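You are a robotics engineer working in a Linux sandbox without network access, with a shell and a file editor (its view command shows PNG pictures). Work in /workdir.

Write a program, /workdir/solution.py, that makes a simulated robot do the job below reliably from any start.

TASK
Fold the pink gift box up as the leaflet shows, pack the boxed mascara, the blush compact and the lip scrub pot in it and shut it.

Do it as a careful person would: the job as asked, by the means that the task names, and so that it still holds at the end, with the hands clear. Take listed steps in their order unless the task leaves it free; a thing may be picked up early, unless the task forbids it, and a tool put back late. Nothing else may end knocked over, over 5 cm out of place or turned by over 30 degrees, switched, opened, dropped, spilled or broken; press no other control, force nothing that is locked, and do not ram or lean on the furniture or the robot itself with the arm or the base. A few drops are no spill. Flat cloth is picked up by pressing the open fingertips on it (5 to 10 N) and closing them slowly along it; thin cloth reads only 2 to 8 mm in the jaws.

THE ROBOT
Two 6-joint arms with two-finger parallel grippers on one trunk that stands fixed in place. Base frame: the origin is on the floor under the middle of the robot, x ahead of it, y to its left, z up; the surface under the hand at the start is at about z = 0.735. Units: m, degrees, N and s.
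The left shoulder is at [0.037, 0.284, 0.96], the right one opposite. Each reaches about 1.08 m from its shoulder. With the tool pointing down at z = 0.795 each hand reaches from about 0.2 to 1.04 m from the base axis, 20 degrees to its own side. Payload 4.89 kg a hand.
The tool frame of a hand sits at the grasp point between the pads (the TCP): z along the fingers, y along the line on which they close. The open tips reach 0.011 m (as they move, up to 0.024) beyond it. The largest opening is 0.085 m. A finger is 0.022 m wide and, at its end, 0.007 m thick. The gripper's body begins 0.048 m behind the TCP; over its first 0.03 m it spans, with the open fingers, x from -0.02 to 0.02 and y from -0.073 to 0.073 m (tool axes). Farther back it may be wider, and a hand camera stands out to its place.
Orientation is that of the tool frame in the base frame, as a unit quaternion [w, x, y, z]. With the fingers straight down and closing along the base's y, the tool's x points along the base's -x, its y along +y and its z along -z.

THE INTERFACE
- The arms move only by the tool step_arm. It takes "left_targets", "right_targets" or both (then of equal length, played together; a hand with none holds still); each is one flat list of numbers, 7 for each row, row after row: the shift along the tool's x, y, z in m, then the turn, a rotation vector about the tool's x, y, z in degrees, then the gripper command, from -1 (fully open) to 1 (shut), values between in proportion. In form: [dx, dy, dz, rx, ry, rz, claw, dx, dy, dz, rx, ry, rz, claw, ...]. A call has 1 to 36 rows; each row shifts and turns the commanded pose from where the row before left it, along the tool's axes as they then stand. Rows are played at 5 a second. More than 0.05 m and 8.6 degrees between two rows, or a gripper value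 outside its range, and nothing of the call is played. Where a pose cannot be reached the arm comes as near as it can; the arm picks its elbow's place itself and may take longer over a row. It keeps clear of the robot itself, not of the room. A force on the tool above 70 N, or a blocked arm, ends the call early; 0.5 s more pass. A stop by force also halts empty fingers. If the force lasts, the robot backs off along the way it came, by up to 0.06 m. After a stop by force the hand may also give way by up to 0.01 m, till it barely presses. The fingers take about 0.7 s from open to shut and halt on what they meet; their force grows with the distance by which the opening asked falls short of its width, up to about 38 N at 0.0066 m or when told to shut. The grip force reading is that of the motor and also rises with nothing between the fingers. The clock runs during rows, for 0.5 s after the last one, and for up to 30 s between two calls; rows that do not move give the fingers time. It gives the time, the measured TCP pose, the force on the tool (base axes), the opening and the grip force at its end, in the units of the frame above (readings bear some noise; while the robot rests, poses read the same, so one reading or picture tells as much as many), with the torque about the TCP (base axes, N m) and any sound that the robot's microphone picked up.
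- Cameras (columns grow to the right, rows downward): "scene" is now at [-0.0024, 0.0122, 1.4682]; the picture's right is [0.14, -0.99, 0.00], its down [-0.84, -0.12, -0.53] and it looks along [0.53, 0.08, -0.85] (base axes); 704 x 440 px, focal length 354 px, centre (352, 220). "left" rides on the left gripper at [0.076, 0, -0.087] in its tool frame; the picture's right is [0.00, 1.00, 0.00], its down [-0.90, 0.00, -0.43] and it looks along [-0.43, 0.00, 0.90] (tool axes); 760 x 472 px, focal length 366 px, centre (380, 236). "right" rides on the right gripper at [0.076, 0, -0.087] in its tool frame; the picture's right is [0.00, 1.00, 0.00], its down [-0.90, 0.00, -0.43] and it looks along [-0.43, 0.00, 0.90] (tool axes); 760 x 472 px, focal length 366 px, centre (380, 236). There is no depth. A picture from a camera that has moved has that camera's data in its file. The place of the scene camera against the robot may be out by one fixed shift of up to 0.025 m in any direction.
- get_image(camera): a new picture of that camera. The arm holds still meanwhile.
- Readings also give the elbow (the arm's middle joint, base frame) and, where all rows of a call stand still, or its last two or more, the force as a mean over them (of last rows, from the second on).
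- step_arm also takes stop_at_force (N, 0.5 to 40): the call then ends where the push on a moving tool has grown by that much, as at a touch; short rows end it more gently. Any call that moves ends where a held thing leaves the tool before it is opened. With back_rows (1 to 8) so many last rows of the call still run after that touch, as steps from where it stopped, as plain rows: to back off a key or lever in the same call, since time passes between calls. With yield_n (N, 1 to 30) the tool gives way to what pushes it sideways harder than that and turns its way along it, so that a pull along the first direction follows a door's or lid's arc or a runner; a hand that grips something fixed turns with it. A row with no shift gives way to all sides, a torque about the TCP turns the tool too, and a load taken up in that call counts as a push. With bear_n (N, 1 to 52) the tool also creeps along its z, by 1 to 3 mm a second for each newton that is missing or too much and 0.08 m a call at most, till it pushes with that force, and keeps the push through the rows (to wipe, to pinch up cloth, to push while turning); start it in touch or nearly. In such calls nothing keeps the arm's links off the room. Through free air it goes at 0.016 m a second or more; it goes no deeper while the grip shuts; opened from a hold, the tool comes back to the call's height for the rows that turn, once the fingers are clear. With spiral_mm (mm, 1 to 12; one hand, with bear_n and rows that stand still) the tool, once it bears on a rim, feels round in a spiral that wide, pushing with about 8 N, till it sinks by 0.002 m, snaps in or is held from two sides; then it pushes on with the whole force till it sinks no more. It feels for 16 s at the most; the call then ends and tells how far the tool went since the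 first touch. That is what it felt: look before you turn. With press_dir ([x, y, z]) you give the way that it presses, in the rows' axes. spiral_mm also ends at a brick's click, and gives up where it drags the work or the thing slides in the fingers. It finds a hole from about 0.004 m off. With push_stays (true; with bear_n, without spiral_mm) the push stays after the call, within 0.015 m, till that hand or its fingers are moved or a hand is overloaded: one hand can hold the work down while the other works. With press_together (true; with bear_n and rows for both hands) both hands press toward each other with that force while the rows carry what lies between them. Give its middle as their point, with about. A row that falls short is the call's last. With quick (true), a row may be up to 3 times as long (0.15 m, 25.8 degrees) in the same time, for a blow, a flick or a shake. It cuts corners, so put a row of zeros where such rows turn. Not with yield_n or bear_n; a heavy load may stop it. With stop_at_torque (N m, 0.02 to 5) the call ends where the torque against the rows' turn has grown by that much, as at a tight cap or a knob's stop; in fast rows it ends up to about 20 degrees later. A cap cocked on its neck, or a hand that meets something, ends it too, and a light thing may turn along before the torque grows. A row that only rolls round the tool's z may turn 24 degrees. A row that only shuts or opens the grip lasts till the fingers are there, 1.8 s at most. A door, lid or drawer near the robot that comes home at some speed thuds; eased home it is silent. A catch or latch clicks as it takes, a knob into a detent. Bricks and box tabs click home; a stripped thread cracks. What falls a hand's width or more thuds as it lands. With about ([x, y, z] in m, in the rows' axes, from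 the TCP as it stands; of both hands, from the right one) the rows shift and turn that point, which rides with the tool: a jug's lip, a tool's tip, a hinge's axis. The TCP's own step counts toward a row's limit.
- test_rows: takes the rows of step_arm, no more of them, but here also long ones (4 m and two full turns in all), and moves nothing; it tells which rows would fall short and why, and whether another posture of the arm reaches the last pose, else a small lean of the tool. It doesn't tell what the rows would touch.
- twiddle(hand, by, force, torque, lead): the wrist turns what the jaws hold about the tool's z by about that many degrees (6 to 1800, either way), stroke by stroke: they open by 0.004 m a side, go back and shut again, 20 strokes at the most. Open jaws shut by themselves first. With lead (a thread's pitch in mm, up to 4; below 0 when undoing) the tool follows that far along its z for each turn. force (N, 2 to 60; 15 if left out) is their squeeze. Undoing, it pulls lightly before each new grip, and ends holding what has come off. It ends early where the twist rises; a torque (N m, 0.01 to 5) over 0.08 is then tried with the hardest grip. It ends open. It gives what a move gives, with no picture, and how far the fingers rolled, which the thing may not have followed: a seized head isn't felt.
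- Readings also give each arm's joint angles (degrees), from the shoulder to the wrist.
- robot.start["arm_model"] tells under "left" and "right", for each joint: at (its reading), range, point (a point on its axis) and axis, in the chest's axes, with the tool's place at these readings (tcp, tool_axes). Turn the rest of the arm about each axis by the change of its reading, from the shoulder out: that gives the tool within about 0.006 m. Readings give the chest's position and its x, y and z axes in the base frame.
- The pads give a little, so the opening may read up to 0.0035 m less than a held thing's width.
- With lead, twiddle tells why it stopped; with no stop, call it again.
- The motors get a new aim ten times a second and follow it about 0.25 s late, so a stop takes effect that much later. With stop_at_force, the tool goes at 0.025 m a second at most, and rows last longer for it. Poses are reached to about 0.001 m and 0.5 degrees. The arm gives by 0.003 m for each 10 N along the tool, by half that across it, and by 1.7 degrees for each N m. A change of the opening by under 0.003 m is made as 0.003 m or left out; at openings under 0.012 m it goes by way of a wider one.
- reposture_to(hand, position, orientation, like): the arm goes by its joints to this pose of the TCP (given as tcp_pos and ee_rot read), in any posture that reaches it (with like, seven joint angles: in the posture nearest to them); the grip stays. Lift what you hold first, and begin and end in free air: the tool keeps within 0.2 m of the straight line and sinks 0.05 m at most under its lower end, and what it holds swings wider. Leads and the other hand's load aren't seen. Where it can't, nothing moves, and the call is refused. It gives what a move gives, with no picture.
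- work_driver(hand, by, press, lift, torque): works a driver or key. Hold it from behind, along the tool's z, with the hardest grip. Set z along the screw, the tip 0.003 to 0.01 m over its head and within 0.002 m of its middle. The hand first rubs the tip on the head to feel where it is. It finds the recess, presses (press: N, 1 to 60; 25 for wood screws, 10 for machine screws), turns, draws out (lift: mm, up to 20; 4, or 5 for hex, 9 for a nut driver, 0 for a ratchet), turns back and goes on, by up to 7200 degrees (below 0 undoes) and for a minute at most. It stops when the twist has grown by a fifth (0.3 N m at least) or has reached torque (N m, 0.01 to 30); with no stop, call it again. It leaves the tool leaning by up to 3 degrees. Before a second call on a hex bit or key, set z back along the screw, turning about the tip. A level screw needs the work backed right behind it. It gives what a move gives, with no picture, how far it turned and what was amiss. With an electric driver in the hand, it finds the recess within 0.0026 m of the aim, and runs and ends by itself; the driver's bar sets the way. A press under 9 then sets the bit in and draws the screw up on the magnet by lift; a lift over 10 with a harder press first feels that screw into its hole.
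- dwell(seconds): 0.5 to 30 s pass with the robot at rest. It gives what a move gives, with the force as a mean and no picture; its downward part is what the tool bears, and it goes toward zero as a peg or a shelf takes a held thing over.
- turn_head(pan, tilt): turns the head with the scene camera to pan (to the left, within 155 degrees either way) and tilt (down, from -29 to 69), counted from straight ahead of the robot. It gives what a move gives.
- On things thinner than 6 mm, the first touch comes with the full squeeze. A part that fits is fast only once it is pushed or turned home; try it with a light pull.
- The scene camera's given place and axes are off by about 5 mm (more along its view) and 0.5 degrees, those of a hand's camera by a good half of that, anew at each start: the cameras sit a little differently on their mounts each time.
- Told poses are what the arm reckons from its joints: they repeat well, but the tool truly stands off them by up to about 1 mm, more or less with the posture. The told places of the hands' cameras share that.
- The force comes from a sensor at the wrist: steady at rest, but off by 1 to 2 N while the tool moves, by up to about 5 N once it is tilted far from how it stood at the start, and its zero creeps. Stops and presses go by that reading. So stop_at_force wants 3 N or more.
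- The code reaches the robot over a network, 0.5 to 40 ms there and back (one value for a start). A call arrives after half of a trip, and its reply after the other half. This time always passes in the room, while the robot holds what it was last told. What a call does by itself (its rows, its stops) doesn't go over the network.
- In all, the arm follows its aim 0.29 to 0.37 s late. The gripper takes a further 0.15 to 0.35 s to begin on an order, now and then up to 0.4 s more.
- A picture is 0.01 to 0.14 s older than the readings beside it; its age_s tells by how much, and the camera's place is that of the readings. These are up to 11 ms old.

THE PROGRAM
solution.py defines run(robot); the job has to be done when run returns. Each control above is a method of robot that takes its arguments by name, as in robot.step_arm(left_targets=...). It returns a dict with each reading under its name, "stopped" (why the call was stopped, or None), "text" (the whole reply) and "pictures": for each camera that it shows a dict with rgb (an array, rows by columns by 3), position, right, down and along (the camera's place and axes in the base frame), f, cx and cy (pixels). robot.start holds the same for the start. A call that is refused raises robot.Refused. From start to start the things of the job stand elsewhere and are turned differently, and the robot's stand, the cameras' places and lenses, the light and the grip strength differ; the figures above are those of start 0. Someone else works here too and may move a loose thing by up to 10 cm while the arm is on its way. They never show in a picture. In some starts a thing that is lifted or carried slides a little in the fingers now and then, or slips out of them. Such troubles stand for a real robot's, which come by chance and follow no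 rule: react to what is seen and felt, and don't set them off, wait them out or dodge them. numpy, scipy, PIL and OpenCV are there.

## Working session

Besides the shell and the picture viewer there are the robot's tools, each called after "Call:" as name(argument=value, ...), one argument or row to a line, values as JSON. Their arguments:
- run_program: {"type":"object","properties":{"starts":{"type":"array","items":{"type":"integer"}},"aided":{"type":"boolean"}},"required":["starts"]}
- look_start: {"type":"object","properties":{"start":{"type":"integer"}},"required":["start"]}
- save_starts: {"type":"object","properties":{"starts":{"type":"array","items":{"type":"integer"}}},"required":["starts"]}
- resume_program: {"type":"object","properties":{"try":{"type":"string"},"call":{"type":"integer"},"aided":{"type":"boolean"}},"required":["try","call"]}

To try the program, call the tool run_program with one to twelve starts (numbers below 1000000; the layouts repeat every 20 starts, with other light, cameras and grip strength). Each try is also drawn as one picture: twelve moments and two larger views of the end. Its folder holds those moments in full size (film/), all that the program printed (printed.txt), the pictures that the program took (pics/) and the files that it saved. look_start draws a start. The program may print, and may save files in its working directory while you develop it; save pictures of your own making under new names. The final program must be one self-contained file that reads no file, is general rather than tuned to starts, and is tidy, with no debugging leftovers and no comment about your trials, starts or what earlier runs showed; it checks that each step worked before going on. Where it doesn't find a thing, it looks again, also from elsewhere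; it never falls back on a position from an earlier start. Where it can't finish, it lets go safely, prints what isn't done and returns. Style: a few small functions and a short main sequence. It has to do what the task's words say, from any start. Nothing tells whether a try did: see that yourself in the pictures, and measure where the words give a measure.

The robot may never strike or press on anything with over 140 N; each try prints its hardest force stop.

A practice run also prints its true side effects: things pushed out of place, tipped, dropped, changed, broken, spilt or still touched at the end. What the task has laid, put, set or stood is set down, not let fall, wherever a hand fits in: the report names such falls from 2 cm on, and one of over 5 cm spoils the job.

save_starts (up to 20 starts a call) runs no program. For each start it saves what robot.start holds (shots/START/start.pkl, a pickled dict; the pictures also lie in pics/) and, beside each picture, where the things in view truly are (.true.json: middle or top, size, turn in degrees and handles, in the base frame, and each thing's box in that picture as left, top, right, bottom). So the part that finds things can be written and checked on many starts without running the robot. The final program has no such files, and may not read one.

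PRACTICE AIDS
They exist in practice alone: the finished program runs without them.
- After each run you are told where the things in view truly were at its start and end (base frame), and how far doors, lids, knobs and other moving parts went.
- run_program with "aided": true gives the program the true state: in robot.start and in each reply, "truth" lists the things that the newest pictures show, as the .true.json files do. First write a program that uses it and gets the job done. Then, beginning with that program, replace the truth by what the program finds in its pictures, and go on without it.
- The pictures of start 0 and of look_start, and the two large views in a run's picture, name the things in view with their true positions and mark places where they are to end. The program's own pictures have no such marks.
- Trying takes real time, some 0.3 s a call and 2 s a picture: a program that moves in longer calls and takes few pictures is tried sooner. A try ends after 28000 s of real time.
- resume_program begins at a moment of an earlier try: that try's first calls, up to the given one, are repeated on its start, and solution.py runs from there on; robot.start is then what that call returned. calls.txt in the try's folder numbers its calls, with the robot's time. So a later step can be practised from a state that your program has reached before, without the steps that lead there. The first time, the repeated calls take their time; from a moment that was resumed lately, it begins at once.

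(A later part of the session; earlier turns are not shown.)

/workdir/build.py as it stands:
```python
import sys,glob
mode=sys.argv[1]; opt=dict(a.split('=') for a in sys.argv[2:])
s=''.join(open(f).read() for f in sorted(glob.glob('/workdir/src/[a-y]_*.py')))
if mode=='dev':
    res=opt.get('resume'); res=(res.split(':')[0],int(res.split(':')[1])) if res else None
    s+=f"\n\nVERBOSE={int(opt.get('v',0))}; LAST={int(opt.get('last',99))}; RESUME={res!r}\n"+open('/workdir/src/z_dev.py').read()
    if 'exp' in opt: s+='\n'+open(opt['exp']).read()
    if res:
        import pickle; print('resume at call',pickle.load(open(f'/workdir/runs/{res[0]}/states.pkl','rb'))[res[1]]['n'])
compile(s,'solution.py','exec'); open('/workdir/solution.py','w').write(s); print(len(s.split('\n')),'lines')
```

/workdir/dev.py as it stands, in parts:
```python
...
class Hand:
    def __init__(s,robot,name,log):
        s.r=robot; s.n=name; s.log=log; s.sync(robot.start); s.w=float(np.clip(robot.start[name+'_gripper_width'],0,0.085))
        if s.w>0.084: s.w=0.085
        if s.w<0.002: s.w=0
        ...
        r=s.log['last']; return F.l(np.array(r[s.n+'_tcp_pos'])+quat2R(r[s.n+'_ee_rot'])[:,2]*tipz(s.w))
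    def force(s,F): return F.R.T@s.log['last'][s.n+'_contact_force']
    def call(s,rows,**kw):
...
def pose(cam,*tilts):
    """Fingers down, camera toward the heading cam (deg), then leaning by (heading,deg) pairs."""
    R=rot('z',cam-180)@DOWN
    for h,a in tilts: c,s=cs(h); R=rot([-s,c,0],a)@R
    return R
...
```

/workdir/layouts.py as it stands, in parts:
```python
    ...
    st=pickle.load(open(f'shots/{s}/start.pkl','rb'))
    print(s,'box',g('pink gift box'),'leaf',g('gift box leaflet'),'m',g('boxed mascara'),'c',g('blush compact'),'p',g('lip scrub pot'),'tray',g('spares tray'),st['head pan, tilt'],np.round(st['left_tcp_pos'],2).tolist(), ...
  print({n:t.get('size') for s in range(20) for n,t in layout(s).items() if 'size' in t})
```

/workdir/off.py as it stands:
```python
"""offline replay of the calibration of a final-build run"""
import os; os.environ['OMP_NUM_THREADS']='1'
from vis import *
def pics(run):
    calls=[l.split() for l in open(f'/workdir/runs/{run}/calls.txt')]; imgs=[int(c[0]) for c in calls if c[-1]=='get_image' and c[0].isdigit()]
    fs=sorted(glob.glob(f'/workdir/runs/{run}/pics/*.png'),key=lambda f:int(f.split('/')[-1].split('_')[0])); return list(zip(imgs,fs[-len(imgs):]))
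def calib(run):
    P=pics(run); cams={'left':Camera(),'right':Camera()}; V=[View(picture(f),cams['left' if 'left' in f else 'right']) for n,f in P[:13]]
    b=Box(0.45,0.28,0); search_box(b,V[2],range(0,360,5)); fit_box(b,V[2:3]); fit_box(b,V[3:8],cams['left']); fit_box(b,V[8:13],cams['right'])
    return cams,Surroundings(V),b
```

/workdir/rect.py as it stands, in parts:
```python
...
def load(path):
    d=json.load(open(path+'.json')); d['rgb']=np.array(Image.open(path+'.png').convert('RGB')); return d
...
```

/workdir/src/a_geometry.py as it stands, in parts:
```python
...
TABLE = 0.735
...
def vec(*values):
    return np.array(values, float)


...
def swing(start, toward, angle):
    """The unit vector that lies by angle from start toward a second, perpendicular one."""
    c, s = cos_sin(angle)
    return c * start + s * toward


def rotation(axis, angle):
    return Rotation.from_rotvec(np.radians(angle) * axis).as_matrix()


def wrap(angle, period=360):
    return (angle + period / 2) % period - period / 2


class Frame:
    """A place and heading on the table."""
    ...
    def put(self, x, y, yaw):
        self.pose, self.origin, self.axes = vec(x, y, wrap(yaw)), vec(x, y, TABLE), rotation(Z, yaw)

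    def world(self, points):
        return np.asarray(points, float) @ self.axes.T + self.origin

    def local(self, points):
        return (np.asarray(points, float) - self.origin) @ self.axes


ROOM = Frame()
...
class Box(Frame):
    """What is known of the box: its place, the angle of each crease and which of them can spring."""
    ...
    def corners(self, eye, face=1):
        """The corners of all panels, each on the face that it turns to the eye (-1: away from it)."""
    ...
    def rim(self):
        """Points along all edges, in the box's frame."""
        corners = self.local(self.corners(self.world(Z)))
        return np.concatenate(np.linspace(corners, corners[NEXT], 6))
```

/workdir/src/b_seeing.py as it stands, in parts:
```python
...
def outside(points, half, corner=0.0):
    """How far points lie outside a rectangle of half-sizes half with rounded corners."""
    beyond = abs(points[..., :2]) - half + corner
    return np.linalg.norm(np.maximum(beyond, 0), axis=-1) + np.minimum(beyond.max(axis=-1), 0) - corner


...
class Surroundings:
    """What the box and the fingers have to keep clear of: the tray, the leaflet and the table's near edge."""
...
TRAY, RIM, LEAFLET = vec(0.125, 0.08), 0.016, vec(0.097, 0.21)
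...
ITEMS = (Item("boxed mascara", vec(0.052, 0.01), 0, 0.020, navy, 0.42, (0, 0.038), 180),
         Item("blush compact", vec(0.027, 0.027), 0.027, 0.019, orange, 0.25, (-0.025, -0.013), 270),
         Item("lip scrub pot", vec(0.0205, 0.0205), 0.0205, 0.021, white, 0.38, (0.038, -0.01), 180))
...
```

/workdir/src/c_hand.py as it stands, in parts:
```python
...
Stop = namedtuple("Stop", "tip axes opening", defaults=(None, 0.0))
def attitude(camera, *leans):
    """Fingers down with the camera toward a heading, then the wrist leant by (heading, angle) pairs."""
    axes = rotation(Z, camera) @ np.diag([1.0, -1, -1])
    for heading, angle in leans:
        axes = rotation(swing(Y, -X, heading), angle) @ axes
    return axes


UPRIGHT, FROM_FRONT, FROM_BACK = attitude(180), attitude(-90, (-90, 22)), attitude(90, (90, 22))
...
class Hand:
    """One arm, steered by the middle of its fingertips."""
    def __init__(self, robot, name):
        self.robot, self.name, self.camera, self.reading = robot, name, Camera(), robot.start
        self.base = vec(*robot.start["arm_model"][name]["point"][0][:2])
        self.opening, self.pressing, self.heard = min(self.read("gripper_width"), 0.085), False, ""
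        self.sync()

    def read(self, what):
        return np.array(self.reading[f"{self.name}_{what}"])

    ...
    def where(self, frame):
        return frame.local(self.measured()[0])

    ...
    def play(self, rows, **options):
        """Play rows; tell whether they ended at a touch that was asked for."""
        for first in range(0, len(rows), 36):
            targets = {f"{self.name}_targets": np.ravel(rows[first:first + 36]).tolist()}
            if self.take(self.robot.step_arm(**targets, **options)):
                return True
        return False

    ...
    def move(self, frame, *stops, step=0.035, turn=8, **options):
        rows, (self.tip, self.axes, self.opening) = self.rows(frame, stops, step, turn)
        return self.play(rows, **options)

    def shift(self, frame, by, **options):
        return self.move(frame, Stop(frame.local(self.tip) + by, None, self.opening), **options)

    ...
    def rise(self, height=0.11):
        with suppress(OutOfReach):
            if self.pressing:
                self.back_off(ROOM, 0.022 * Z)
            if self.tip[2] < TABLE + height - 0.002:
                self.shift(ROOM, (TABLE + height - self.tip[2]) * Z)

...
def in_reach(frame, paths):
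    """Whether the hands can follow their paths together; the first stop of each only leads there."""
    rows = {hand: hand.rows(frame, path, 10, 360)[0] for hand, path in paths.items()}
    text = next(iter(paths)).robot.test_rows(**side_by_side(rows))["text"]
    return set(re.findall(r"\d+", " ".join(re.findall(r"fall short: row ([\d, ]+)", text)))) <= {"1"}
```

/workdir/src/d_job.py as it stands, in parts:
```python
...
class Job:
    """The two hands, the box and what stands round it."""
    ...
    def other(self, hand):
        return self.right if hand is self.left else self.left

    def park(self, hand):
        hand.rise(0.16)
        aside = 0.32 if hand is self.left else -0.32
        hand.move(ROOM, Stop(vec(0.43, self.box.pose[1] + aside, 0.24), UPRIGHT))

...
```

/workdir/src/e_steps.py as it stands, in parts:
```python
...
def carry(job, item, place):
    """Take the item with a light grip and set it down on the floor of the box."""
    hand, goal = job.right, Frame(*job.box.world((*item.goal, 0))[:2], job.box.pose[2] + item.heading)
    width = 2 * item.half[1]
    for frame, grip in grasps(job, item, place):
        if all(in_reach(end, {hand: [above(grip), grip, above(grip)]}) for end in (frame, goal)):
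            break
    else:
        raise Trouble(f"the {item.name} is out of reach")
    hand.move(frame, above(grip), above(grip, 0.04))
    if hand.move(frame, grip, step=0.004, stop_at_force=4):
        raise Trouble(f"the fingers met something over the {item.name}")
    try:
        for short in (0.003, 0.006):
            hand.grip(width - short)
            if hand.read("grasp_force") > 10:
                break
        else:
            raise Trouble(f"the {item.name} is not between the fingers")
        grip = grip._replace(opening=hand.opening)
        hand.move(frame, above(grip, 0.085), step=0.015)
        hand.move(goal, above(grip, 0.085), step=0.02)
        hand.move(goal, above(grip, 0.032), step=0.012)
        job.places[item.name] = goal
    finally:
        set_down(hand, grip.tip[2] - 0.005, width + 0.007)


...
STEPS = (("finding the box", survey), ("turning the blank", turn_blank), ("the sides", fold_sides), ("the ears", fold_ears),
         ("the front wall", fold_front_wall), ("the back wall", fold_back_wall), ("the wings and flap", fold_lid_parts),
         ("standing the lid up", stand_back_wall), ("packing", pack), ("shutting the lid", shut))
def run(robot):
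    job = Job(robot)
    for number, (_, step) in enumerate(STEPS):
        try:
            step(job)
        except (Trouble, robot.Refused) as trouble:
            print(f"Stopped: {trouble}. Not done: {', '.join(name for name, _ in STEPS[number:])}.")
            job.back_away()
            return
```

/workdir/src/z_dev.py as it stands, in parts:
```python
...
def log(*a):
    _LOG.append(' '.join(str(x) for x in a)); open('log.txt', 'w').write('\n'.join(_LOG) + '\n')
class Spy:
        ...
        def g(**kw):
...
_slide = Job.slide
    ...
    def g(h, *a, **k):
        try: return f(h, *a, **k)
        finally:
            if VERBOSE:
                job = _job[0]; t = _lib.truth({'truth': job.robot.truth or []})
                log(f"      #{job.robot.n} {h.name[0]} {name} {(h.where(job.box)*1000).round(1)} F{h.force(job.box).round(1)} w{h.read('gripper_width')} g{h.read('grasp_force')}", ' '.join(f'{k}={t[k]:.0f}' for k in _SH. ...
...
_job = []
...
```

```bash
cd /workdir && cat > ghost.py <<'EOF'
# ---- dry run of the whole job on made-up layouts (dev only)
import os
class Ghost:
    def __init__(s, robot):
        s.real, s.Refused, s.n, s.truth, s.clock, s.tests = robot, robot.Refused, 0, None, 0, 0
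        s.home = {h: (vec(*robot.start[h+'_tcp_pos']), Rotation.from_quat(np.roll(robot.start[h+'_ee_rot'], -1)).as_matrix()) for h in ('left', 'right')}
        s.pose = dict(s.home); s.width = {'left': 0.0, 'right': 0.0}; s.short = []; s.near = (9, None); s.around = None
        s.start = {'arm_model': robot.start['arm_model'], **s.reply()}
    def reply(s, text='', stopped=None):
        r = dict(text=text, stopped=stopped)
        for h, (p, R) in s.pose.items():
            r.update({h+'_tcp_pos': p, h+'_ee_rot': np.roll(Rotation.from_matrix(R).as_quat(), 1), h+'_gripper_width': s.width[h], h+'_contact_force': [0, 0, 0], h+'_grasp_force': 20})
        return r
    def paths(s, kw):
        n = max(len(kw.get(h+'_targets', [])) for h in s.pose) // 7; out = {}
        for h, (p, R) in s.pose.items():
            rows = np.reshape(kw.get(h+'_targets', [0.0] * 7 * n), (-1, 7)); out[h] = []
            for r in rows:
                p = p + R @ r[:3]; R = R @ rotation(r[3:6], 1); out[h].append((p, R))
        return out
    def ask(s, paths):
        t = {}
        for h, P in paths.items():
            rows, (p, R) = [], s.home[h]
            for q, Q in P:
                rows += [*(q - p) @ R, *Rotation.from_matrix(R.T @ Q).as_rotvec(True), 1.0]; p, R = q, Q
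            t[h+'_targets'] = [float(v) for v in rows]
        s.tests += 1
        return s.real.test_rows(**t)['text']
    def test_rows(s, **kw):
        s.test = s.ask(s.paths(kw)); return dict(text=s.test)
    def body(s, p, R):
        pts = [(x, y, z) for x, y, z in ((.011, .012, .023), (.02, .065, -.06), (.04, .04, -.11), (.05, .05, -.2), (.06, .06, -.3)) for x in (x, -x) for y in (y, -y)]
        pts += [(.095, y, z) for y in (-.02, .02) for z in (-.085, -.115)] + [(-.055, 0, -.1)]
        L = s.around.leaflet.local(vec(*pts) @ R.T + p)
        side = np.maximum(abs(L[:, 1]) - 0.21, 0); n = vec(-0.265, 0, 0.097) / np.hypot(.265, .097)
        d = np.maximum((L - vec(-0.097, 0, 0)) @ n, L[:, 2] - 0.265)
        return np.where(side > 0, np.hypot(side, np.maximum(d, 0)), d).min()
    def step_arm(s, **kw):
        s.n += 1; P = s.paths(kw); n = len(P['left']); text = ''
        moved = max(max(np.linalg.norm(q - s.pose[h][0]) for q, _ in P[h]) for h in P)
        if moved > 0.012:
            idx = sorted(set(np.linspace(0, n - 1, min(n, 6)).round().astype(int)))
            t = s.ask({h: [s.pose[h]] + [P[h][i] for i in idx] for h in P})
            bad = set(re.findall(r"\d+", " ".join(re.findall(r"fall short: row ([\d, ]+)", t)))) - {'1'}
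            if bad:
                st = [f.name for f in traceback.extract_stack() if f.name not in ('step_arm', 'play', 'move', 'run', '<module>', 'repeat', 'dry', 'attempt', '<lambda>')][-4:]
                s.short.append((str(len(idx) + 1) in bad, st, re.sub(r'\s+', ' ', t[t.find('would fall') - 12:])[:170], [P[h][-1][0].round(2).tolist() for h in P]))
                if str(len(idx) + 1) in bad: text = 'out of reach'
        for h in P:
            if h+'_targets' in kw:
                for q, Q in P[h]:
                    d = s.body(q, Q)
                    if d < s.near[0]: s.near = (round(d, 3), [f.name for f in traceback.extract_stack() if f.name not in ('step_arm', 'play', 'move', 'run', '<module>', 'repeat', 'dry', 'attempt', '<lambda>')][-3:])
                s.pose[h] = P[h][-1]; s.width[h] = (1 - kw[h+'_targets'][-1]) * 0.085 / 2
        return s.reply(text)
    def dwell(s, seconds): return s.reply()

def make_layout(rng):
    while True:
        edge = rng.choice([.196, .246, .296], p=[.45, .45, .1])
        box = (edge + rng.uniform(.19, .28), rng.uniform(-.03, .29), rng.uniform(-35, 35) + 180 * (rng.random() < FLIP))
        leaf = (edge + rng.uniform(.47, .58), rng.uniform(.03, .31), rng.uniform(-19, 19))
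        tray = (edge + rng.uniform(.1, .33), rng.uniform(-.33, -.11), rng.uniform(0, 360))
        B = Box(*box); rim = B.world(B.rim()); corners = Frame(*tray).world(vec((1, 1, 0), (1, -1, 0), (-1, 1, 0), (-1, -1, 0)) * (*TRAY, 0))
        if outside(Frame(*tray).local(rim), TRAY).min() > .004 and outside(Frame(*leaf).local(rim), LEAFLET).min() > 0 and rim[:, 0].min() > edge + .03 \
                and outside(Frame(*leaf).local(corners), LEAFLET).min() > .03 and corners[:, 0].min() > edge + .005:
            return [list(np.round(v, 3).tolist()) for v in (tray, leaf, [edge], box)]

_rng = np.random.default_rng(1)
def g_look(job, hand, stop, *unsure):
    with suppress(OutOfReach): hand.move(job.box, stop)
    if job.slid: job.box.put(*job.box.pose + _rng.normal(0, 1, 3) * (0.003, 0.003, 0.8)); job.slid = False
def g_slide(job, goal, grips):
    job.trail.append(np.round(goal.pose, 2).tolist()); _slide(job, goal, grips); job.slid = True
def g_press(h, frame, direction, force, shifts=None, stay=True):
    h.pressing = stay; h.heard += 'click click' * (h.name == 'right')
def g_pry(hand, box, hinge, out, length, axes, force):
    edge = hinge + out * (length + 0.0115)
    hand.move(box, Stop(edge + 0.1 * Z, axes), Stop(edge + 0.001 * Z)); hand.move(box, Stop(hinge + length * swing(out, Z, 48))); hand.shift(box, 0.025 * out); hand.rise(); return 0.0
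def g_locate(job, item):
    spot = job.places[item.name].origin
    with suppress(OutOfReach): job.right.move(ROOM, Stop(vec(np.clip(spot[0] + 0.02, 0.37, 0.7), spot[1], 0.2), UPRIGHT))
    return job.places[item.name]
Job.look, Job.slide, Hand.press, pry, locate = g_look, g_slide, g_press, g_pry, g_locate
Hand.holds_card = lambda h: sys._getframe(1).f_code.co_name != 'back_away'
for _n in ('move', 'wait'): pass
_said = []
print_ = print
def print(*a): _said.append(' '.join(map(str, a))[:90])

def dry(robot, lay):
    tray, leaf, (edge,), box = lay; g = Ghost(robot); job = Job(g); _job[:] = [job]; _said.clear()
    job.around = g.around = a = Surroundings.__new__(Surroundings); a.tray, a.leaflet, a.edge = Frame(*tray), Frame(*leaf), edge
    job.box.put(*box); job.slid, job.trail = False, []
    job.places = {item.name: Frame(*a.tray.world((x, y, 0))[:2], tray[2] + 95) for item, (x, y) in zip(ITEMS, ((.078, 0), (0, .01), (-.072, -.016)))}
    result = 'OK'
    try:
        name = 'survey'
        for hand in (job.left, job.right):
            job.park(job.other(hand)); centre = Frame(min(job.box.pose[0], 0.46), job.box.pose[1])
            for x, y, z, heading in ((0, -0.1, 0.22, 180), (0, -0.03, 0.19, 270), (0, 0.05, 0.13, 180), (0, 0.03, 0.19, 90), (0, 0, 0.26, 180)):
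                hand.move(centre, Stop(vec(x, y, z), attitude(heading)))
        for name, step in STEPS[1:LAST + 1]: step(job)
    except Exception as e:
        result = f'FAIL {name}: {e!r}'[:140]
        if not isinstance(e, Trouble): result += traceback.format_exc()[-500:]
    log(result, 'LAY', lay, 'tests', g.tests, 'near', g.near, 'slides', len(job.trail))
    if result != 'OK' or _said: log('    said', list(dict.fromkeys(_said)), 'box', job.box.pose.round(3), 'trail', job.trail[-8:])
    for k in list({str(x[:2]): x for x in g.short}.values())[:5]: log('    short', *k)
def run(robot):
    seed = int(abs(robot.start['left_tcp_pos'][0] * 1e4 + robot.start['right_tcp_pos'][1] * 1e5)) + SEED; rng = np.random.default_rng(seed)
    job = Job(Spy(robot)); _job[:] = [job]
    for hand in (job.left, job.right): hand.move(ROOM, Stop(vec(0.41, hand.tip[1], hand.tip[2] - TABLE)))
    for hand, y in ((job.left, 0.42), (job.right, -0.25)): hand.move(ROOM, Stop(vec(0.43, y, 0.24), UPRIGHT))
    r = robot.dwell(seconds=1)
    class R: start = {**robot.start, **r}; Refused = robot.Refused; test_rows = staticmethod(robot.test_rows)
    t0 = time.time(); todo = list(GIVEN(seed))
    while time.time() - t0 < BUDGET and (todo or RANDOM):
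        dry(R, todo.pop(0) if todo else make_layout(rng))
    log('real', round(time.time() - t0))
EOF
cat > exp.py <<'EOF'
FLIP, SEED, BUDGET, RANDOM = 0.3, 0, 420, False
_real = pickle.load(open('/workdir/real_layouts.pkl', 'rb'))
GIVEN = lambda seed: [_real[k] for k in (7, 9, 17)]
exec(open('/workdir/ghost.py').read())
EOF
python build.py dev exp=exp.py
```

```text
1402 lines
```

Call:
run_program(
  starts=[7],
  aided=true,
)

```text
start 7: the program ran to its end; ended at 24 s after 577 calls; force stops 0; side effects: none; picture: runs/083_start7/film.png
truly, at the start (base frame, m): pink gift box middle [0.433, 0.191, 0.736], turned 12.0 degrees; boxed mascara middle [0.433, -0.228, 0.749], turned -130.0 degrees; pink gift box inside top [0.433, 0.193, 0.738], turned 12.0 degrees; blush compact middle [0.388, -0.166, 0.748], turned -147.0 degrees; lip scrub pot middle [0.318, -0.131, 0.749], turned -126.0 degrees; gift box leaflet middle [0.668, 0.203, 0.868], turned -84.0 degrees; pink gift box right front ear middle [0.558, 0.122, 0.736], turned to -0.0 degrees (shut 90.0, open 0.0); pink gift box right side middle [0.54, 0.213, 0.736], turned to -0.0 degrees (shut 90.0, open 0.0); pink gift box front wall middle [0.452, 0.102, 0.736], turned to -0.0 degrees (shut 90.0, open 0.0); pink gift box wall top middle [0.457, 0.074, 0.736], turned to -0.0 degrees (shut 90.0, open 0.0); pink gift box inner wall middle [0.463, 0.047, 0.736], turned to 0.0 degrees (shut 90.0, open 0.0); pink gift box right back ear middle [0.521, 0.302, 0.736], turned to 0.0 degrees (shut 90.0, open 0.0); pink gift box back wall middle [0.415, 0.28, 0.736], turned to -0.0 degrees (shut 90.0, open 0.0); pink gift box left front ear middle [0.346, 0.079, 0.736], turned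 to -0.0 degrees (shut 90.0, open 0.0); pink gift box left side middle [0.327, 0.169, 0.736], turned to -0.0 degrees (shut 90.0, open 0.0); pink gift box right lid wing middle [0.493, 0.387, 0.736], turned to 0.0 degrees (shut 90.0, open 0.0)
truly, at the end (base frame, m): pink gift box middle [0.433, 0.191, 0.736], turned 12.0 degrees; boxed mascara middle [0.433, -0.228, 0.749], turned -130.0 degrees; pink gift box inside top [0.433, 0.193, 0.738], turned 12.0 degrees; blush compact middle [0.388, -0.166, 0.748], turned -147.0 degrees; lip scrub pot middle [0.318, -0.131, 0.749], turned -126.0 degrees; pink gift box lid flap middle [0.381, 0.444, 0.736], turned to 0.0 degrees (shut 90.0, open 0.0); pink gift box lid middle [0.398, 0.365, 0.736], turned to -0.0 degrees (shut 90.0, open 0.0); pink gift box right lid wing middle [0.493, 0.387, 0.736], turned to 0.0 degrees (shut 90.0, open 0.0); spares tray middle [0.378, -0.173, 0.743], turned -135.0 degrees; pink gift box back wall middle [0.415, 0.28, 0.736], turned to -0.0 degrees (shut 90.0, open 0.0); pink gift box left lid wing middle [0.301, 0.348, 0.736], turned to 0.0 degrees (shut 90.0, open 0.0); pink gift box right back ear middle [0.521, 0.302, 0.736], turned to 0.0 degrees (shut 90.0, open 0.0); pink gift box left back ear middle [0.309, 0.258, 0.736], turned to 0.0 degrees (shut 90.0, open 0.0); pink gift box right side middle [0.54, 0.213, 0.736], turned to -0.0 degrees (shut 90.0, open 0.0); gift box leaflet middle [0.668, 0.203, 0.868], turned -84.0 degrees; pink gift box left side middle [0.327, 0.169, 0.736], turned to -0.0 degrees (shut 90.0, open 0.0)
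truly, parts that move: pink gift box right front ear turns from 90 (shut) to 0 (open) degrees: -0 at the start, -0 to -0 on the way, -0 at the end; pink gift box right side turns from 90 (shut) to 0 (open) degrees: -0 at the start, -0 to -0 on the way, -0 at the end; pink gift box front wall turns from 90 (shut) to 0 (open) degrees: -0 at the start, -0 to -0 on the way, -0 at the end; pink gift box wall top turns from 90 (shut) to 0 (open) degrees: -0 at the start, -0 to -0 on the way, -0 at the end; pink gift box inner wall turns from 90 (shut) to 0 (open) degrees: 0 at the start, 0 to 0 on the way, 0 at the end; pink gift box right back ear turns from 90 (shut) to 0 (open) degrees: 0 at the start, 0 to 0 on the way, 0 at the end; pink gift box back wall turns from 90 (shut) to 0 (open) degrees: -0 at the start, -0 to -0 on the way, -0 at the end; pink gift box left front ear turns from 90 (shut) to 0 (open) degrees: -0 at the start, -0 to -0 on the way, -0 at the end
```

```bash
cd /workdir; cut -c1-420 runs/083_start7/log.txt
```

```text
FAIL the ears: Trouble('folding the left back ear did not work') LAY [[0.376, -0.172, 132.0], [0.671, 0.204, 6.0], [0.198], [0.434, 0.191, 11.786]] tests 164 near (np.float64(0.003), ['g_slide', 'slide', 'move_together']) slides 4
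    said ['folding the left back ear: a pose is out of reach'] box [0.411 0.18  1.086] trail [[0.41, 0.2, 11.79], [0.41, 0.2, 0.0], [0.38, 0.2, 0.36], [0.41, 0.18, 0.65]]
    short True ['_run_code', 'fold_ears', 'fold_ear', 'g'] ) [[0.41, 0.39, 0.77], [0.36, 0.21, 0.77]]
FAIL the ears: Trouble('folding the left back ear did not work') LAY [[0.418, -0.206, 75.0], [0.727, 0.094, 0.0], [0.194], [0.46, 0.259, 150.419]] tests 252 near (np.float64(-0.002), ['g_slide', 'slide', 'move_together']) slides 11
    said ['folding the left back ear: a pose is out of reach'] box [0.46  0.257 0.039] trail [[0.46, 0.4, 97.81], [0.46, 0.4, 72.61], [0.45, 0.4, 46.47], [0.45, 0.4, 20.65], [0.45, 0.39, 0.0], [0.46, 0.28, 0.53], [0.44, 0.28, 0.66], [0.46, 0.26, 0.12]]
    short True ['_run_code', 'fold_ears', 'fold_ear', 'g'] ) [[0.46, 0.47, 0.77], [0.41, 0.29, 0.77]]
FAIL the ears: Trouble('folding the left back ear did not work') LAY [[0.384, -0.136, 165.0], [0.696, 0.143, 16.0], [0.196], [0.408, 0.139, 16.788]] tests 156 near (np.float64(0.007), ['g_slide', 'slide', 'move_together']) slides 4
    said ['folding the left back ear: a pose is out of reach'] box [0.413 0.177 0.587] trail [[0.4, 0.16, 16.79], [0.4, 0.16, 0.0], [0.39, 0.16, 0.26], [0.41, 0.18, -0.14]]
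    short True ['_run_code', 'fold_ears', 'fold_ear', 'g'] ) [[0.41, 0.39, 0.77], [0.36, 0.21, 0.77]]
real 77
```

```bash
cd /workdir && sed -i "s/t\[t.find('would fall') - 12:\])\[:170\]/t[max(0, t.find('would fall') - 12):])[:190]/; s/not in ('step_arm', 'play', 'move', 'run', '<module>', 'repeat', 'dry', 'attempt', '<lambda>')\]\[-4:\]/not in ('step_arm', 'play', 'move', 'run', '<module>', 'repeat', 'dry', 'g', '<lambda>')][-2:]/; s/st = \[f.name for f/st = [f'{f.name}:{f.lineno}' for f/; s/s.near = (round(d, 3)/s.near = (round(float(d), 3)/" ghost.py && sed -i 's/(7, 9, 17)/(7,)/' exp.py && python build.py dev exp=exp.py
```

```text
1402 lines
```

Call:
resume_program(
  try="083_start7",
  call=4,
  aided=true,
)

```text
start 7: the program ran to its end; ended at 16 s after 187 calls; force stops 0; side effects: none; picture: runs/084_start7/film.png
truly, at the start (base frame, m): pink gift box middle [0.433, 0.191, 0.736], turned 12.0 degrees; boxed mascara middle [0.433, -0.228, 0.749], turned -130.0 degrees; pink gift box inside top [0.433, 0.193, 0.738], turned 12.0 degrees; blush compact middle [0.388, -0.166, 0.748], turned -147.0 degrees; lip scrub pot middle [0.318, -0.131, 0.749], turned -126.0 degrees; gift box leaflet middle [0.668, 0.203, 0.868], turned -84.0 degrees; pink gift box right front ear middle [0.558, 0.122, 0.736], turned to -0.0 degrees (shut 90.0, open 0.0); pink gift box right side middle [0.54, 0.213, 0.736], turned to -0.0 degrees (shut 90.0, open 0.0); pink gift box front wall middle [0.452, 0.102, 0.736], turned to -0.0 degrees (shut 90.0, open 0.0); pink gift box wall top middle [0.457, 0.074, 0.736], turned to -0.0 degrees (shut 90.0, open 0.0); pink gift box inner wall middle [0.463, 0.047, 0.736], turned to 0.0 degrees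 (shut 90.0, open 0.0); pink gift box right back ear middle [0.521, 0.302, 0.736], turned to 0.0 degrees (shut 90.0, open 0.0); pink gift box back wall middle [0.415, 0.28, 0.736], turned to -0.0 degrees (shut 90.0, open 0.0); pink gift box left front ear middle [0.346, 0.079, 0.736], turned to -0.0 degrees (shut 90.0, open 0.0); pink gift box left side middle [0.327, 0.169, 0.736], turned to -0.0 degrees (shut 90.0, open 0.0); pink gift box right lid wing middle [0.493, 0.387, 0.736], turned to 0.0 degrees (shut 90.0, open 0.0)
truly, at the end (base frame, m): pink gift box middle [0.433, 0.191, 0.736], turned 12.0 degrees; boxed mascara middle [0.433, -0.228, 0.749], turned -130.0 degrees; pink gift box inside top [0.433, 0.193, 0.738], turned 12.0 degrees; blush compact middle [0.388, -0.166, 0.748], turned -147.0 degrees; lip scrub pot middle [0.318, -0.131, 0.749], turned -126.0 degrees; pink gift box lid flap middle [0.381, 0.444, 0.736], turned to 0.0 degrees (shut 90.0, open 0.0); pink gift box lid middle [0.398, 0.365, 0.736], turned to -0.0 degrees (shut 90.0, open 0.0); pink gift box right lid wing middle [0.493, 0.387, 0.736], turned to 0.0 degrees (shut 90.0, open 0.0); spares tray middle [0.378, -0.173, 0.743], turned -135.0 degrees; pink gift box back wall middle [0.415, 0.28, 0.736], turned to -0.0 degrees (shut 90.0, open 0.0); pink gift box left lid wing middle [0.301, 0.348, 0.736], turned to 0.0 degrees (shut 90.0, open 0.0); pink gift box right back ear middle [0.521, 0.302, 0.736], turned to 0.0 degrees (shut 90.0, open 0.0); pink gift box left back ear middle [0.309, 0.258, 0.736], turned to 0.0 degrees (shut 90.0, open 0.0); pink gift box right side middle [0.54, 0.213, 0.736], turned to -0.0 degrees (shut 90.0, open 0.0); gift box leaflet middle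 [0.668, 0.203, 0.868], turned -84.0 degrees; pink gift box left side middle [0.327, 0.169, 0.736], turned to -0.0 degrees (shut 90.0, open 0.0)
truly, parts that move: pink gift box right front ear turns from 90 (shut) to 0 (open) degrees: -0 at the start, -0 to -0 on the way, -0 at the end; pink gift box right side turns from 90 (shut) to 0 (open) degrees: -0 at the start, -0 to -0 on the way, -0 at the end; pink gift box front wall turns from 90 (shut) to 0 (open) degrees: -0 at the start, -0 to -0 on the way, -0 at the end; pink gift box wall top turns from 90 (shut) to 0 (open) degrees: -0 at the start, -0 to -0 on the way, -0 at the end; pink gift box inner wall turns from 90 (shut) to 0 (open) degrees: 0 at the start, 0 to 0 on the way, 0 at the end; pink gift box right back ear turns from 90 (shut) to 0 (open) degrees: 0 at the start, 0 to 0 on the way, 0 at the end; pink gift box back wall turns from 90 (shut) to 0 (open) degrees: -0 at the start, -0 to -0 on the way, -0 at the end; pink gift box left front ear turns from 90 (shut) to 0 (open) degrees: -0 at the start, -0 to -0 on the way, -0 at the end
```

```bash
cd /workdir; cut -c1-520 runs/084_start7/log.txt; cat runs/084_start7/printed.txt | tail
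```

```text
FAIL the ears: Trouble('folding the left back ear did not work') LAY [[0.376, -0.172, 132.0], [0.671, 0.204, 6.0], [0.198], [0.434, 0.191, 11.786]] tests 182 near (0.003, ['g_slide', 'slide', 'move_together']) slides 4
    said ['folding the left back ear: a pose is out of reach'] box [0.421 0.2   1.086] trail [[0.41, 0.2, 11.79], [0.41, 0.2, 0.0], [0.38, 0.2, 0.36], [0.42, 0.2, 0.65]]
    short True ['fold_ear:963', 'attempt:957'] right hand would fall short: row 1, 2, 3, 4, 5, 6, 7 (row 1: joint 6 at its end (1 is at the shoulder); short by 0.178 m and 54.0 degrees; another posture of the arm reaches the last pose) [[0.42, 0.41, 0.77], [0.37, 0.23, 0.77]]
real 27
```

```bash
cd /workdir && python - <<'EOF'
s=open('ghost.py').read()
s=s.replace("s.short = [];","s.short = []; s.wound = {'left': 0.0, 'right': 0.0};")
s=s.replace("""            rows, (p, R) = [], s.home[h]
            for q, Q in P:""","""            rows, (p, R) = [], s.home[h]
            for q, Q in [(p, rotation(Z, s.wound[h] / 2) @ R), s.pose[h]] + P:""")
s=s.replace("""        return s.real.test_rows(**t)['text']""","""        text = s.real.test_rows(**t)['text']
        bad = sorted({int(k) - 2 for k in re.findall(r"\\d+", " ".join(re.findall(r"fall short: row ([\\d, ]+)", text))) if int(k) > 2})
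        s.why = text
        return 'fall short: row ' + ', '.join(map(str, bad)) + ' (' if bad else 'fine'""")
s=s.replace("t = s.ask({h: [s.pose[h]] + [P[h][i] for i in idx] for h in P})","t = s.ask({h: [P[h][i] for i in idx] for h in P})")
s=s.replace(""", t)))) - {'1'}""",""", t))))""").replace("str(len(idx) + 1) in bad","str(len(idx)) in bad")
s=s.replace("t[max(0, t.find('would fall') - 12):]","s.why[max(0, s.why.find('would fall') - 12):]")
s=s.replace("""                for q, Q in P[h]:
                    d = s.body""","""                for q, Q in P[h]:
                    s.wound[h] += wrap(np.degrees(np.arctan2(Q[1, 0], Q[0, 0])) - 180 - s.wound[h])
                    d = s.body""")
open('ghost.py','w').write(s)
EOF
grep -n "bad = set" ghost.py
cat > exp.py <<'EOF'
FLIP, SEED, BUDGET, RANDOM = 0.3, 0, 1500, True
_real = pickle.load(open('/workdir/real_layouts.pkl', 'rb'))
GIVEN = lambda seed: [_real[k] for k in (7, 9)]
exec(open('/workdir/ghost.py').read())
EOF
python build.py dev exp=exp.py
```

```text
48:            bad = set(re.findall(r"\d+", " ".join(re.findall(r"fall short: row ([\d, ]+)", t))))
1402 lines
```

Call:
run_program(
  starts=[7],
  aided=true,
)

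```text
start 7: the program ran to its end; ended at 264 s after 11372 calls; force stops 0; side effects: none; picture: runs/085_start7/film.png
truly, at the start (base frame, m): pink gift box middle [0.433, 0.191, 0.736], turned 12.0 degrees; boxed mascara middle [0.433, -0.228, 0.749], turned -130.0 degrees; pink gift box inside top [0.433, 0.193, 0.738], turned 12.0 degrees; blush compact middle [0.388, -0.166, 0.748], turned -147.0 degrees; lip scrub pot middle [0.318, -0.131, 0.749], turned -126.0 degrees; gift box leaflet middle [0.668, 0.203, 0.868], turned -84.0 degrees; pink gift box right front ear middle [0.558, 0.122, 0.736], turned to -0.0 degrees (shut 90.0, open 0.0); pink gift box right side middle [0.54, 0.213, 0.736], turned to -0.0 degrees (shut 90.0, open 0.0); pink gift box front wall middle [0.452, 0.102, 0.736], turned to -0.0 degrees (shut 90.0, open 0.0); pink gift box wall top middle [0.457, 0.074, 0.736], turned to -0.0 degrees (shut 90.0, open 0.0); pink gift box inner wall middle [0.463, 0.047, 0.736], turned to 0.0 degrees (shut 90.0, open 0.0); pink gift box right back ear middle [0.521, 0.302, 0.736], turned to 0.0 degrees (shut 90.0, open 0.0); pink gift box back wall middle [0.415, 0.28, 0.736], turned to -0.0 degrees (shut 90.0, open 0.0); pink gift box left front ear middle [0.346, 0.079, 0.736], turned to -0.0 degrees (shut 90.0, open 0.0); pink gift box left side middle [0.327, 0.169, 0.736], turned to -0.0 degrees (shut 90.0, open 0.0); pink gift box right lid wing middle [0.493, 0.387, 0.736], turned to 0.0 degrees (shut 90.0, open 0.0)
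truly, at the end (base frame, m): pink gift box middle [0.433, 0.191, 0.736], turned 12.0 degrees; boxed mascara middle [0.433, -0.228, 0.749], turned -130.0 degrees; pink gift box inside top [0.433, 0.193, 0.738], turned 12.0 degrees; blush compact middle [0.388, -0.166, 0.748], turned -147.0 degrees; lip scrub pot middle [0.318, -0.131, 0.749], turned -126.0 degrees; pink gift box lid flap middle [0.381, 0.444, 0.736], turned to 0.0 degrees (shut 90.0, open 0.0); pink gift box lid middle [0.398, 0.365, 0.736], turned to -0.0 degrees (shut 90.0, open 0.0); pink gift box right lid wing middle [0.493, 0.387, 0.736], turned to 0.0 degrees (shut 90.0, open 0.0); spares tray middle [0.378, -0.173, 0.743], turned -135.0 degrees; pink gift box back wall middle [0.415, 0.28, 0.736], turned to -0.0 degrees (shut 90.0, open 0.0); pink gift box left lid wing middle [0.301, 0.348, 0.736], turned to 0.0 degrees (shut 90.0, open 0.0); pink gift box right back ear middle [0.521, 0.302, 0.736], turned to 0.0 degrees (shut 90.0, open 0.0); pink gift box left back ear middle [0.309, 0.258, 0.736], turned to 0.0 degrees (shut 90.0, open 0.0); pink gift box right side middle [0.54, 0.213, 0.736], turned to -0.0 degrees (shut 90.0, open 0.0); gift box leaflet middle [0.668, 0.203, 0.868], turned -84.0 degrees; pink gift box left side middle [0.327, 0.169, 0.736], turned to -0.0 degrees (shut 90.0, open 0.0)
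truly, parts that move: pink gift box right front ear turns from 90 (shut) to 0 (open) degrees: -0 at the start, -0 to -0 on the way, -0 at the end; pink gift box right side turns from 90 (shut) to 0 (open) degrees: -0 at the start, -0 to -0 on the way, -0 at the end; pink gift box front wall turns from 90 (shut) to 0 (open) degrees: -0 at the start, -0 to -0 on the way, -0 at the end; pink gift box wall top turns from 90 (shut) to 0 (open) degrees: -0 at the start, -0 to -0 on the way, -0 at the end; pink gift box inner wall turns from 90 (shut) to 0 (open) degrees: 0 at the start, 0 to 0 on the way, 0 at the end; pink gift box right back ear turns from 90 (shut) to 0 (open) degrees: 0 at the start, 0 to 0 on the way, 0 at the end; pink gift box back wall turns from 90 (shut) to 0 (open) degrees: -0 at the start, -0 to -0 on the way, -0 at the end; pink gift box left front ear turns from 90 (shut) to 0 (open) degrees: -0 at the start, -0 to -0 on the way, -0 at the end
```

```bash
cd /workdir; cut -c1-420 runs/085_start7/log.txt; cat runs/085_start7/printed.txt | tail
```

```text
OK LAY [[0.376, -0.172, 132.0], [0.671, 0.204, 6.0], [0.198], [0.434, 0.191, 11.786]] tests 369 near (0.003, ['g_slide', 'slide', 'move_together']) slides 7
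OK LAY [[0.418, -0.206, 75.0], [0.727, 0.094, 0.0], [0.194], [0.46, 0.259, 150.419]] tests 466 near (-0.001, ['lift_edge', 'g_pry', 'g']) slides 15
OK LAY [[0.47, -0.29, 350.977], [0.775, 0.16, -3.223], [0.196], [0.454, 0.284, 207.069]] tests 413 near (0.034, ['stand_up', 'over_fold', 'g']) slides 11
OK LAY [[0.461, -0.307, 171.148], [0.747, 0.288, -2.389], [0.196], [0.414, 0.096, -26.522]] tests 258 near (0.022, ['slide', 'hold', 'g']) slides 1
OK LAY [[0.471, -0.285, 333.634], [0.74, 0.161, -9.154], [0.246], [0.445, 0.157, -0.439]] tests 242 near (0.001, ['stand_up', 'over_fold', 'g']) slides 0
OK LAY [[0.421, -0.151, 80.401], [0.774, 0.301, 8.231], [0.246], [0.494, 0.273, 5.886]] tests 309 near (0.008, ['lift_edge', 'g_pry', 'g']) slides 4
OK LAY [[0.509, -0.24, 158.87], [0.768, 0.239, 11.608], [0.246], [0.485, 0.143, 18.194]] tests 271 near (0.013, ['stand_up', 'over_fold', 'g']) slides 2
OK LAY [[0.423, -0.259, 168.856], [0.806, 0.301, 7.712], [0.246], [0.486, -0.002, -16.103]] tests 282 near (0.047, ['stand_up', 'over_fold', 'g']) slides 3
OK LAY [[0.494, -0.178, 354.192], [0.701, 0.237, 14.162], [0.196], [0.389, 0.24, -4.415]] tests 313 near (0.014, ['stand_up', 'over_fold', 'g']) slides 4
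OK LAY [[0.47, -0.287, 58.089], [0.691, 0.062, -13.199], [0.196], [0.4, 0.158, 12.898]] tests 270 near (0.011, ['stand_up', 'over_fold', 'g']) slides 2
OK LAY [[0.475, -0.14, 86.706], [0.741, 0.289, -2.737], [0.246], [0.474, 0.272, -6.41]] tests 319 near (0.003, ['stand_up', 'over_fold', 'g']) slides 5
OK LAY [[0.55, -0.206, 123.341], [0.783, 0.136, 13.555], [0.246], [0.472, 0.21, 3.629]] tests 256 near (0.015, ['stand_up', 'over_fold', 'g']) slides 1
OK LAY [[0.37, -0.308, 312.73], [0.711, 0.241, 12.062], [0.196], [0.469, 0.035, 16.718]] tests 286 near (0.008, ['lift_edge', 'g_pry', 'g']) slides 3
OK LAY [[0.497, -0.242, 115.129], [0.75, 0.099, 5.756], [0.246], [0.462, 0.176, 14.332]] tests 257 near (0.006, ['stand_up', 'over_fold', 'g']) slides 1
FAIL turning the blank: Trouble('turning the blank did not work') LAY [[0.515, -0.311, 4.9], [0.781, 0.189, -9.51], [0.296], [0.494, 0.289, 195.561]] tests 98 near (0.039, ['slide', 'hold', 'g']) slides 6
    said ['turning the blank: there is no room to turn the blank'] box [  0.543   0.41  116.728] trail [[0.47, 0.28, -164.44], [0.47, 0.28, 170.61], [0.5, 0.28, 169.87], [0.51, 0.28, 142.96], [0.54, 0.42, 141.71], [0.54, 0.42, 116.69]]
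OK LAY [[0.367, -0.184, 123.069], [0.737, 0.061, 2.342], [0.196], [0.467, 0.275, 179.325]] tests 464 near (0.001, ['g_slide', 'slide', 'move_together']) slides 15
OK LAY [[0.482, -0.203, 148.571], [0.865, 0.269, 16.791], [0.296], [0.559, 0.073, 32.512]] tests 283 near (0.033, ['stand_up', 'over_fold', 'g']) slides 3
OK LAY [[0.517, -0.228, 142.322], [0.792, 0.166, -12.341], [0.246], [0.489, 0.138, 11.305]] tests 256 near (-0.001, ['stand_up', 'over_fold', 'g']) slides 1
OK LAY [[0.568, -0.326, 214.267], [0.775, 0.055, 3.0], [0.246], [0.453, 0.091, 203.153]] tests 384 near (0.005, ['lift_edge', 'g_pry', 'g']) slides 10
OK LAY [[0.477, -0.287, 205.058], [0.774, 0.15, -16.14], [0.196], [0.396, 0.156, -28.607]] tests 285 near (0.071, ['stand_up', 'over_fold', 'g']) slides 3
FAIL the ears: Trouble('folding the left back ear did not work') LAY [[0.551, -0.291, 351.935], [0.875, 0.111, -11.483], [0.296], [0.519, 0.271, -30.311]] tests 126 near (0.083, ['stand_up', 'over_fold', 'g']) slides 2
    said ['folding the left back ear: a pose is out of reach'] box [ 0.522  0.272 -0.626] trail [[0.52, 0.27, -4.31], [0.52, 0.27, 0.0]]
    short True ['fold_ear:963', 'attempt:959'] right hand would fall short: row 8 (row 8: joint 3 at its end (1 is at the shoulder); short by 0.022 m and 0.0 degrees; no clear posture reaches the last pose from here; it does with the too [[0.53, 0.48, 0.77], [0.48, 0.37, 0.84]]
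    short True ['rise:553', 'shift:529'] right hand would fall short: row 2, 3 (row 2: joint 3 at its end (1 is at the shoulder); short by 0.007 m and 1.0 degrees; no clear posture reaches the last pose from here; it does with the  [[0.53, 0.48, 0.77], [0.48, 0.37, 0.87]]
    short True ['back_off:545', 'shift:529'] right hand would fall short: row 2, 3, 4, 5 (row 2: joint 3 at its end (1 is at the shoulder); short by 0.013 m and 1.0 degrees; no clear posture reaches the last pose from here; it does wit [[0.53, 0.48, 0.79], [0.48, 0.37, 0.87]]
OK LAY [[0.467, -0.256, 91.773], [0.723, 0.104, -16.999], [0.196], [0.467, 0.122, -8.645]] tests 288 near (-0.017, ['slide', 'hold', 'g']) slides 3
OK LAY [[0.449, -0.209, 52.523], [0.685, 0.132, 9.22], [0.196], [0.391, 0.177, 2.115]] tests 269 near (-0.028, ['stand_up', 'over_fold', 'g']) slides 2
FAIL turning the blank: Trouble('turning the blank did not work') LAY [[0.472, -0.219, 356.611], [0.793, 0.2, 17.043], [0.296], [0.493, 0.268, 172.97]] tests 42 near (-0.012, ['g_slide', 'slide', 'move_together']) slides 2
    said ['turning the blank: there is no room to turn the blank'] box [  0.488   0.173 146.649] trail [[0.49, 0.18, 172.97], [0.49, 0.18, 146.68]]
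OK LAY [[0.413, -0.322, 100.982], [0.745, 0.066, 11.999], [0.196], [0.417, 0.064, 5.549]] tests 256 near (0.025, ['stand_up', 'over_fold', 'g']) slides 1
OK LAY [[0.394, -0.245, 273.293], [0.798, 0.033, 15.59], [0.246], [0.487, 0.166, -6.068]] tests 272 near (0.016, ['stand_up', 'over_fold', 'g']) slides 2
OK LAY [[0.511, -0.185, 152.409], [0.768, 0.149, -9.43], [0.196], [0.468, 0.235, 14.659]] tests 273 near (0.02, ['stand_up', 'over_fold', 'g']) slides 2
OK LAY [[0.396, -0.302, 295.716], [0.721, 0.047, 3.7], [0.196], [0.425, 0.121, -9.2]] tests 258 near (0.013, ['stand_up', 'over_fold', 'g']) slides 1
OK LAY [[0.446, -0.29, 290.101], [0.736, 0.301, -12.286], [0.196], [0.463, 0.107, 12.393]] tests 289 near (0.029, ['stand_up', 'over_fold', 'g']) slides 3
OK LAY [[0.469, -0.308, 151.172], [0.725, 0.15, -2.138], [0.246], [0.479, 0.224, 3.647]] tests 302 near (-0.006, ['slide', 'hold', 'g']) slides 4
OK LAY [[0.499, -0.168, 49.68], [0.803, 0.217, 7.197], [0.246], [0.495, 0.234, -11.711]] tests 292 near (0.024, ['stand_up', 'over_fold', 'g']) slides 3
OK LAY [[0.56, -0.241, 194.722], [0.726, 0.122, -3.416], [0.246], [0.454, 0.256, -20.659]] tests 323 near (0.006, ['stand_up', 'over_fold', 'g']) slides 5
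OK LAY [[0.405, -0.129, 286.941], [0.707, 0.272, -1.399], [0.196], [0.408, 0.23, 4.658]] tests 318 near (-0.001, ['lift_edge', 'g_pry', 'g']) slides 5
OK LAY [[0.539, -0.239, 180.449], [0.851, 0.244, 2.517], [0.296], [0.516, 0.102, -20.24]] tests 256 near (0.056, ['stand_up', 'over_fold', 'g']) slides 1
OK LAY [[0.48, -0.212, 204.456], [0.75, 0.096, -12.431], [0.246], [0.472, 0.152, 16.239]] tests 257 near (-0.009, ['stand_up', 'over_fold', 'g']) slides 1
OK LAY [[0.402, -0.183, 191.455], [0.777, 0.087, -17.481], [0.246], [0.519, 0.194, 0.732]] tests 279 near (-0.01, ['stand_up', 'over_fold', 'g']) slides 2
OK LAY [[0.551, -0.289, 134.303], [0.716, 0.036, 12.021], [0.246], [0.443, 0.158, 5.776]] tests 300 near (0.014, ['stand_up', 'over_fold', 'g']) slides 4
OK LAY [[0.51, -0.319, 85.691], [0.829, 0.07, -12.819], [0.296], [0.554, 0.133, 1.26]] tests 242 near (-0.007, ['stand_up', 'over_fold', 'g']) slides 0
FAIL turning the blank: Trouble('turning the blank did not work') LAY [[0.344, -0.22, 234.04], [0.708, 0.224, 6.828], [0.196], [0.403, 0.233, 186.615]] tests 58 near (0.005, ['g_slide', 'slide', 'move_together']) slides 3
    said ['turning the blank: there is no room to turn the blank'] box [  0.415   0.219 134.403] trail [[0.4, 0.23, 160.62], [0.41, 0.22, 160.45], [0.41, 0.22, 134.17]]
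OK LAY [[0.377, -0.304, 244.715], [0.795, 0.26, 4.832], [0.246], [0.471, 0.16, -2.007]] tests 242 near (0.042, ['stand_up', 'over_fold', 'g']) slides 0
OK LAY [[0.385, -0.224, 180.59], [0.758, 0.128, -2.888], [0.246], [0.505, 0.093, -5.173]] tests 288 near (-0.003, ['g_slide', 'slide', 'move_together']) slides 3
FAIL turning the blank: Trouble('turning the blank did not work') LAY [[0.427, -0.171, 181.632], [0.751, 0.281, 4.475], [0.246], [0.436, 0.287, 194.384]] tests 56 near (0.024, ['g_slide', 'slide', 'move_together']) slides 3
    said ['turning the blank: there is no room to turn the blank'] box [  0.451   0.284 142.697] trail [[0.44, 0.29, 168.38], [0.45, 0.28, 167.94], [0.45, 0.28, 143.04]]
real 1512
```

```bash
cd /workdir
python - <<'EOF'
from off import *
P=pics('082_start209'); Q=pics('082_start204')
ims=[Image.open(P[2][1]),Image.open(Q[2][1]),Image.open(P[1][1]),Image.open('runs/082_start209/film/04_'+sorted(os.listdir('runs/082_start209/film'))[4].split('_')[1])]
M=Image.new('RGB',(1520,944))
for i,im in enumerate(ims): M.paste(im.convert('RGB').resize((760,472)),((i%2)*760,(i//2)*472))
M=M.point(lambda v:int(255*(v/255)**0.6)); M.save('plat.png'); print(P[2],Q[2],P[1])
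EOF
```

```text
(13, '/workdir/runs/082_start209/pics/016_left.png') (13, '/workdir/runs/082_start204/pics/016_left.png') (9, '/workdir/runs/082_start209/pics/011_right.png')
```

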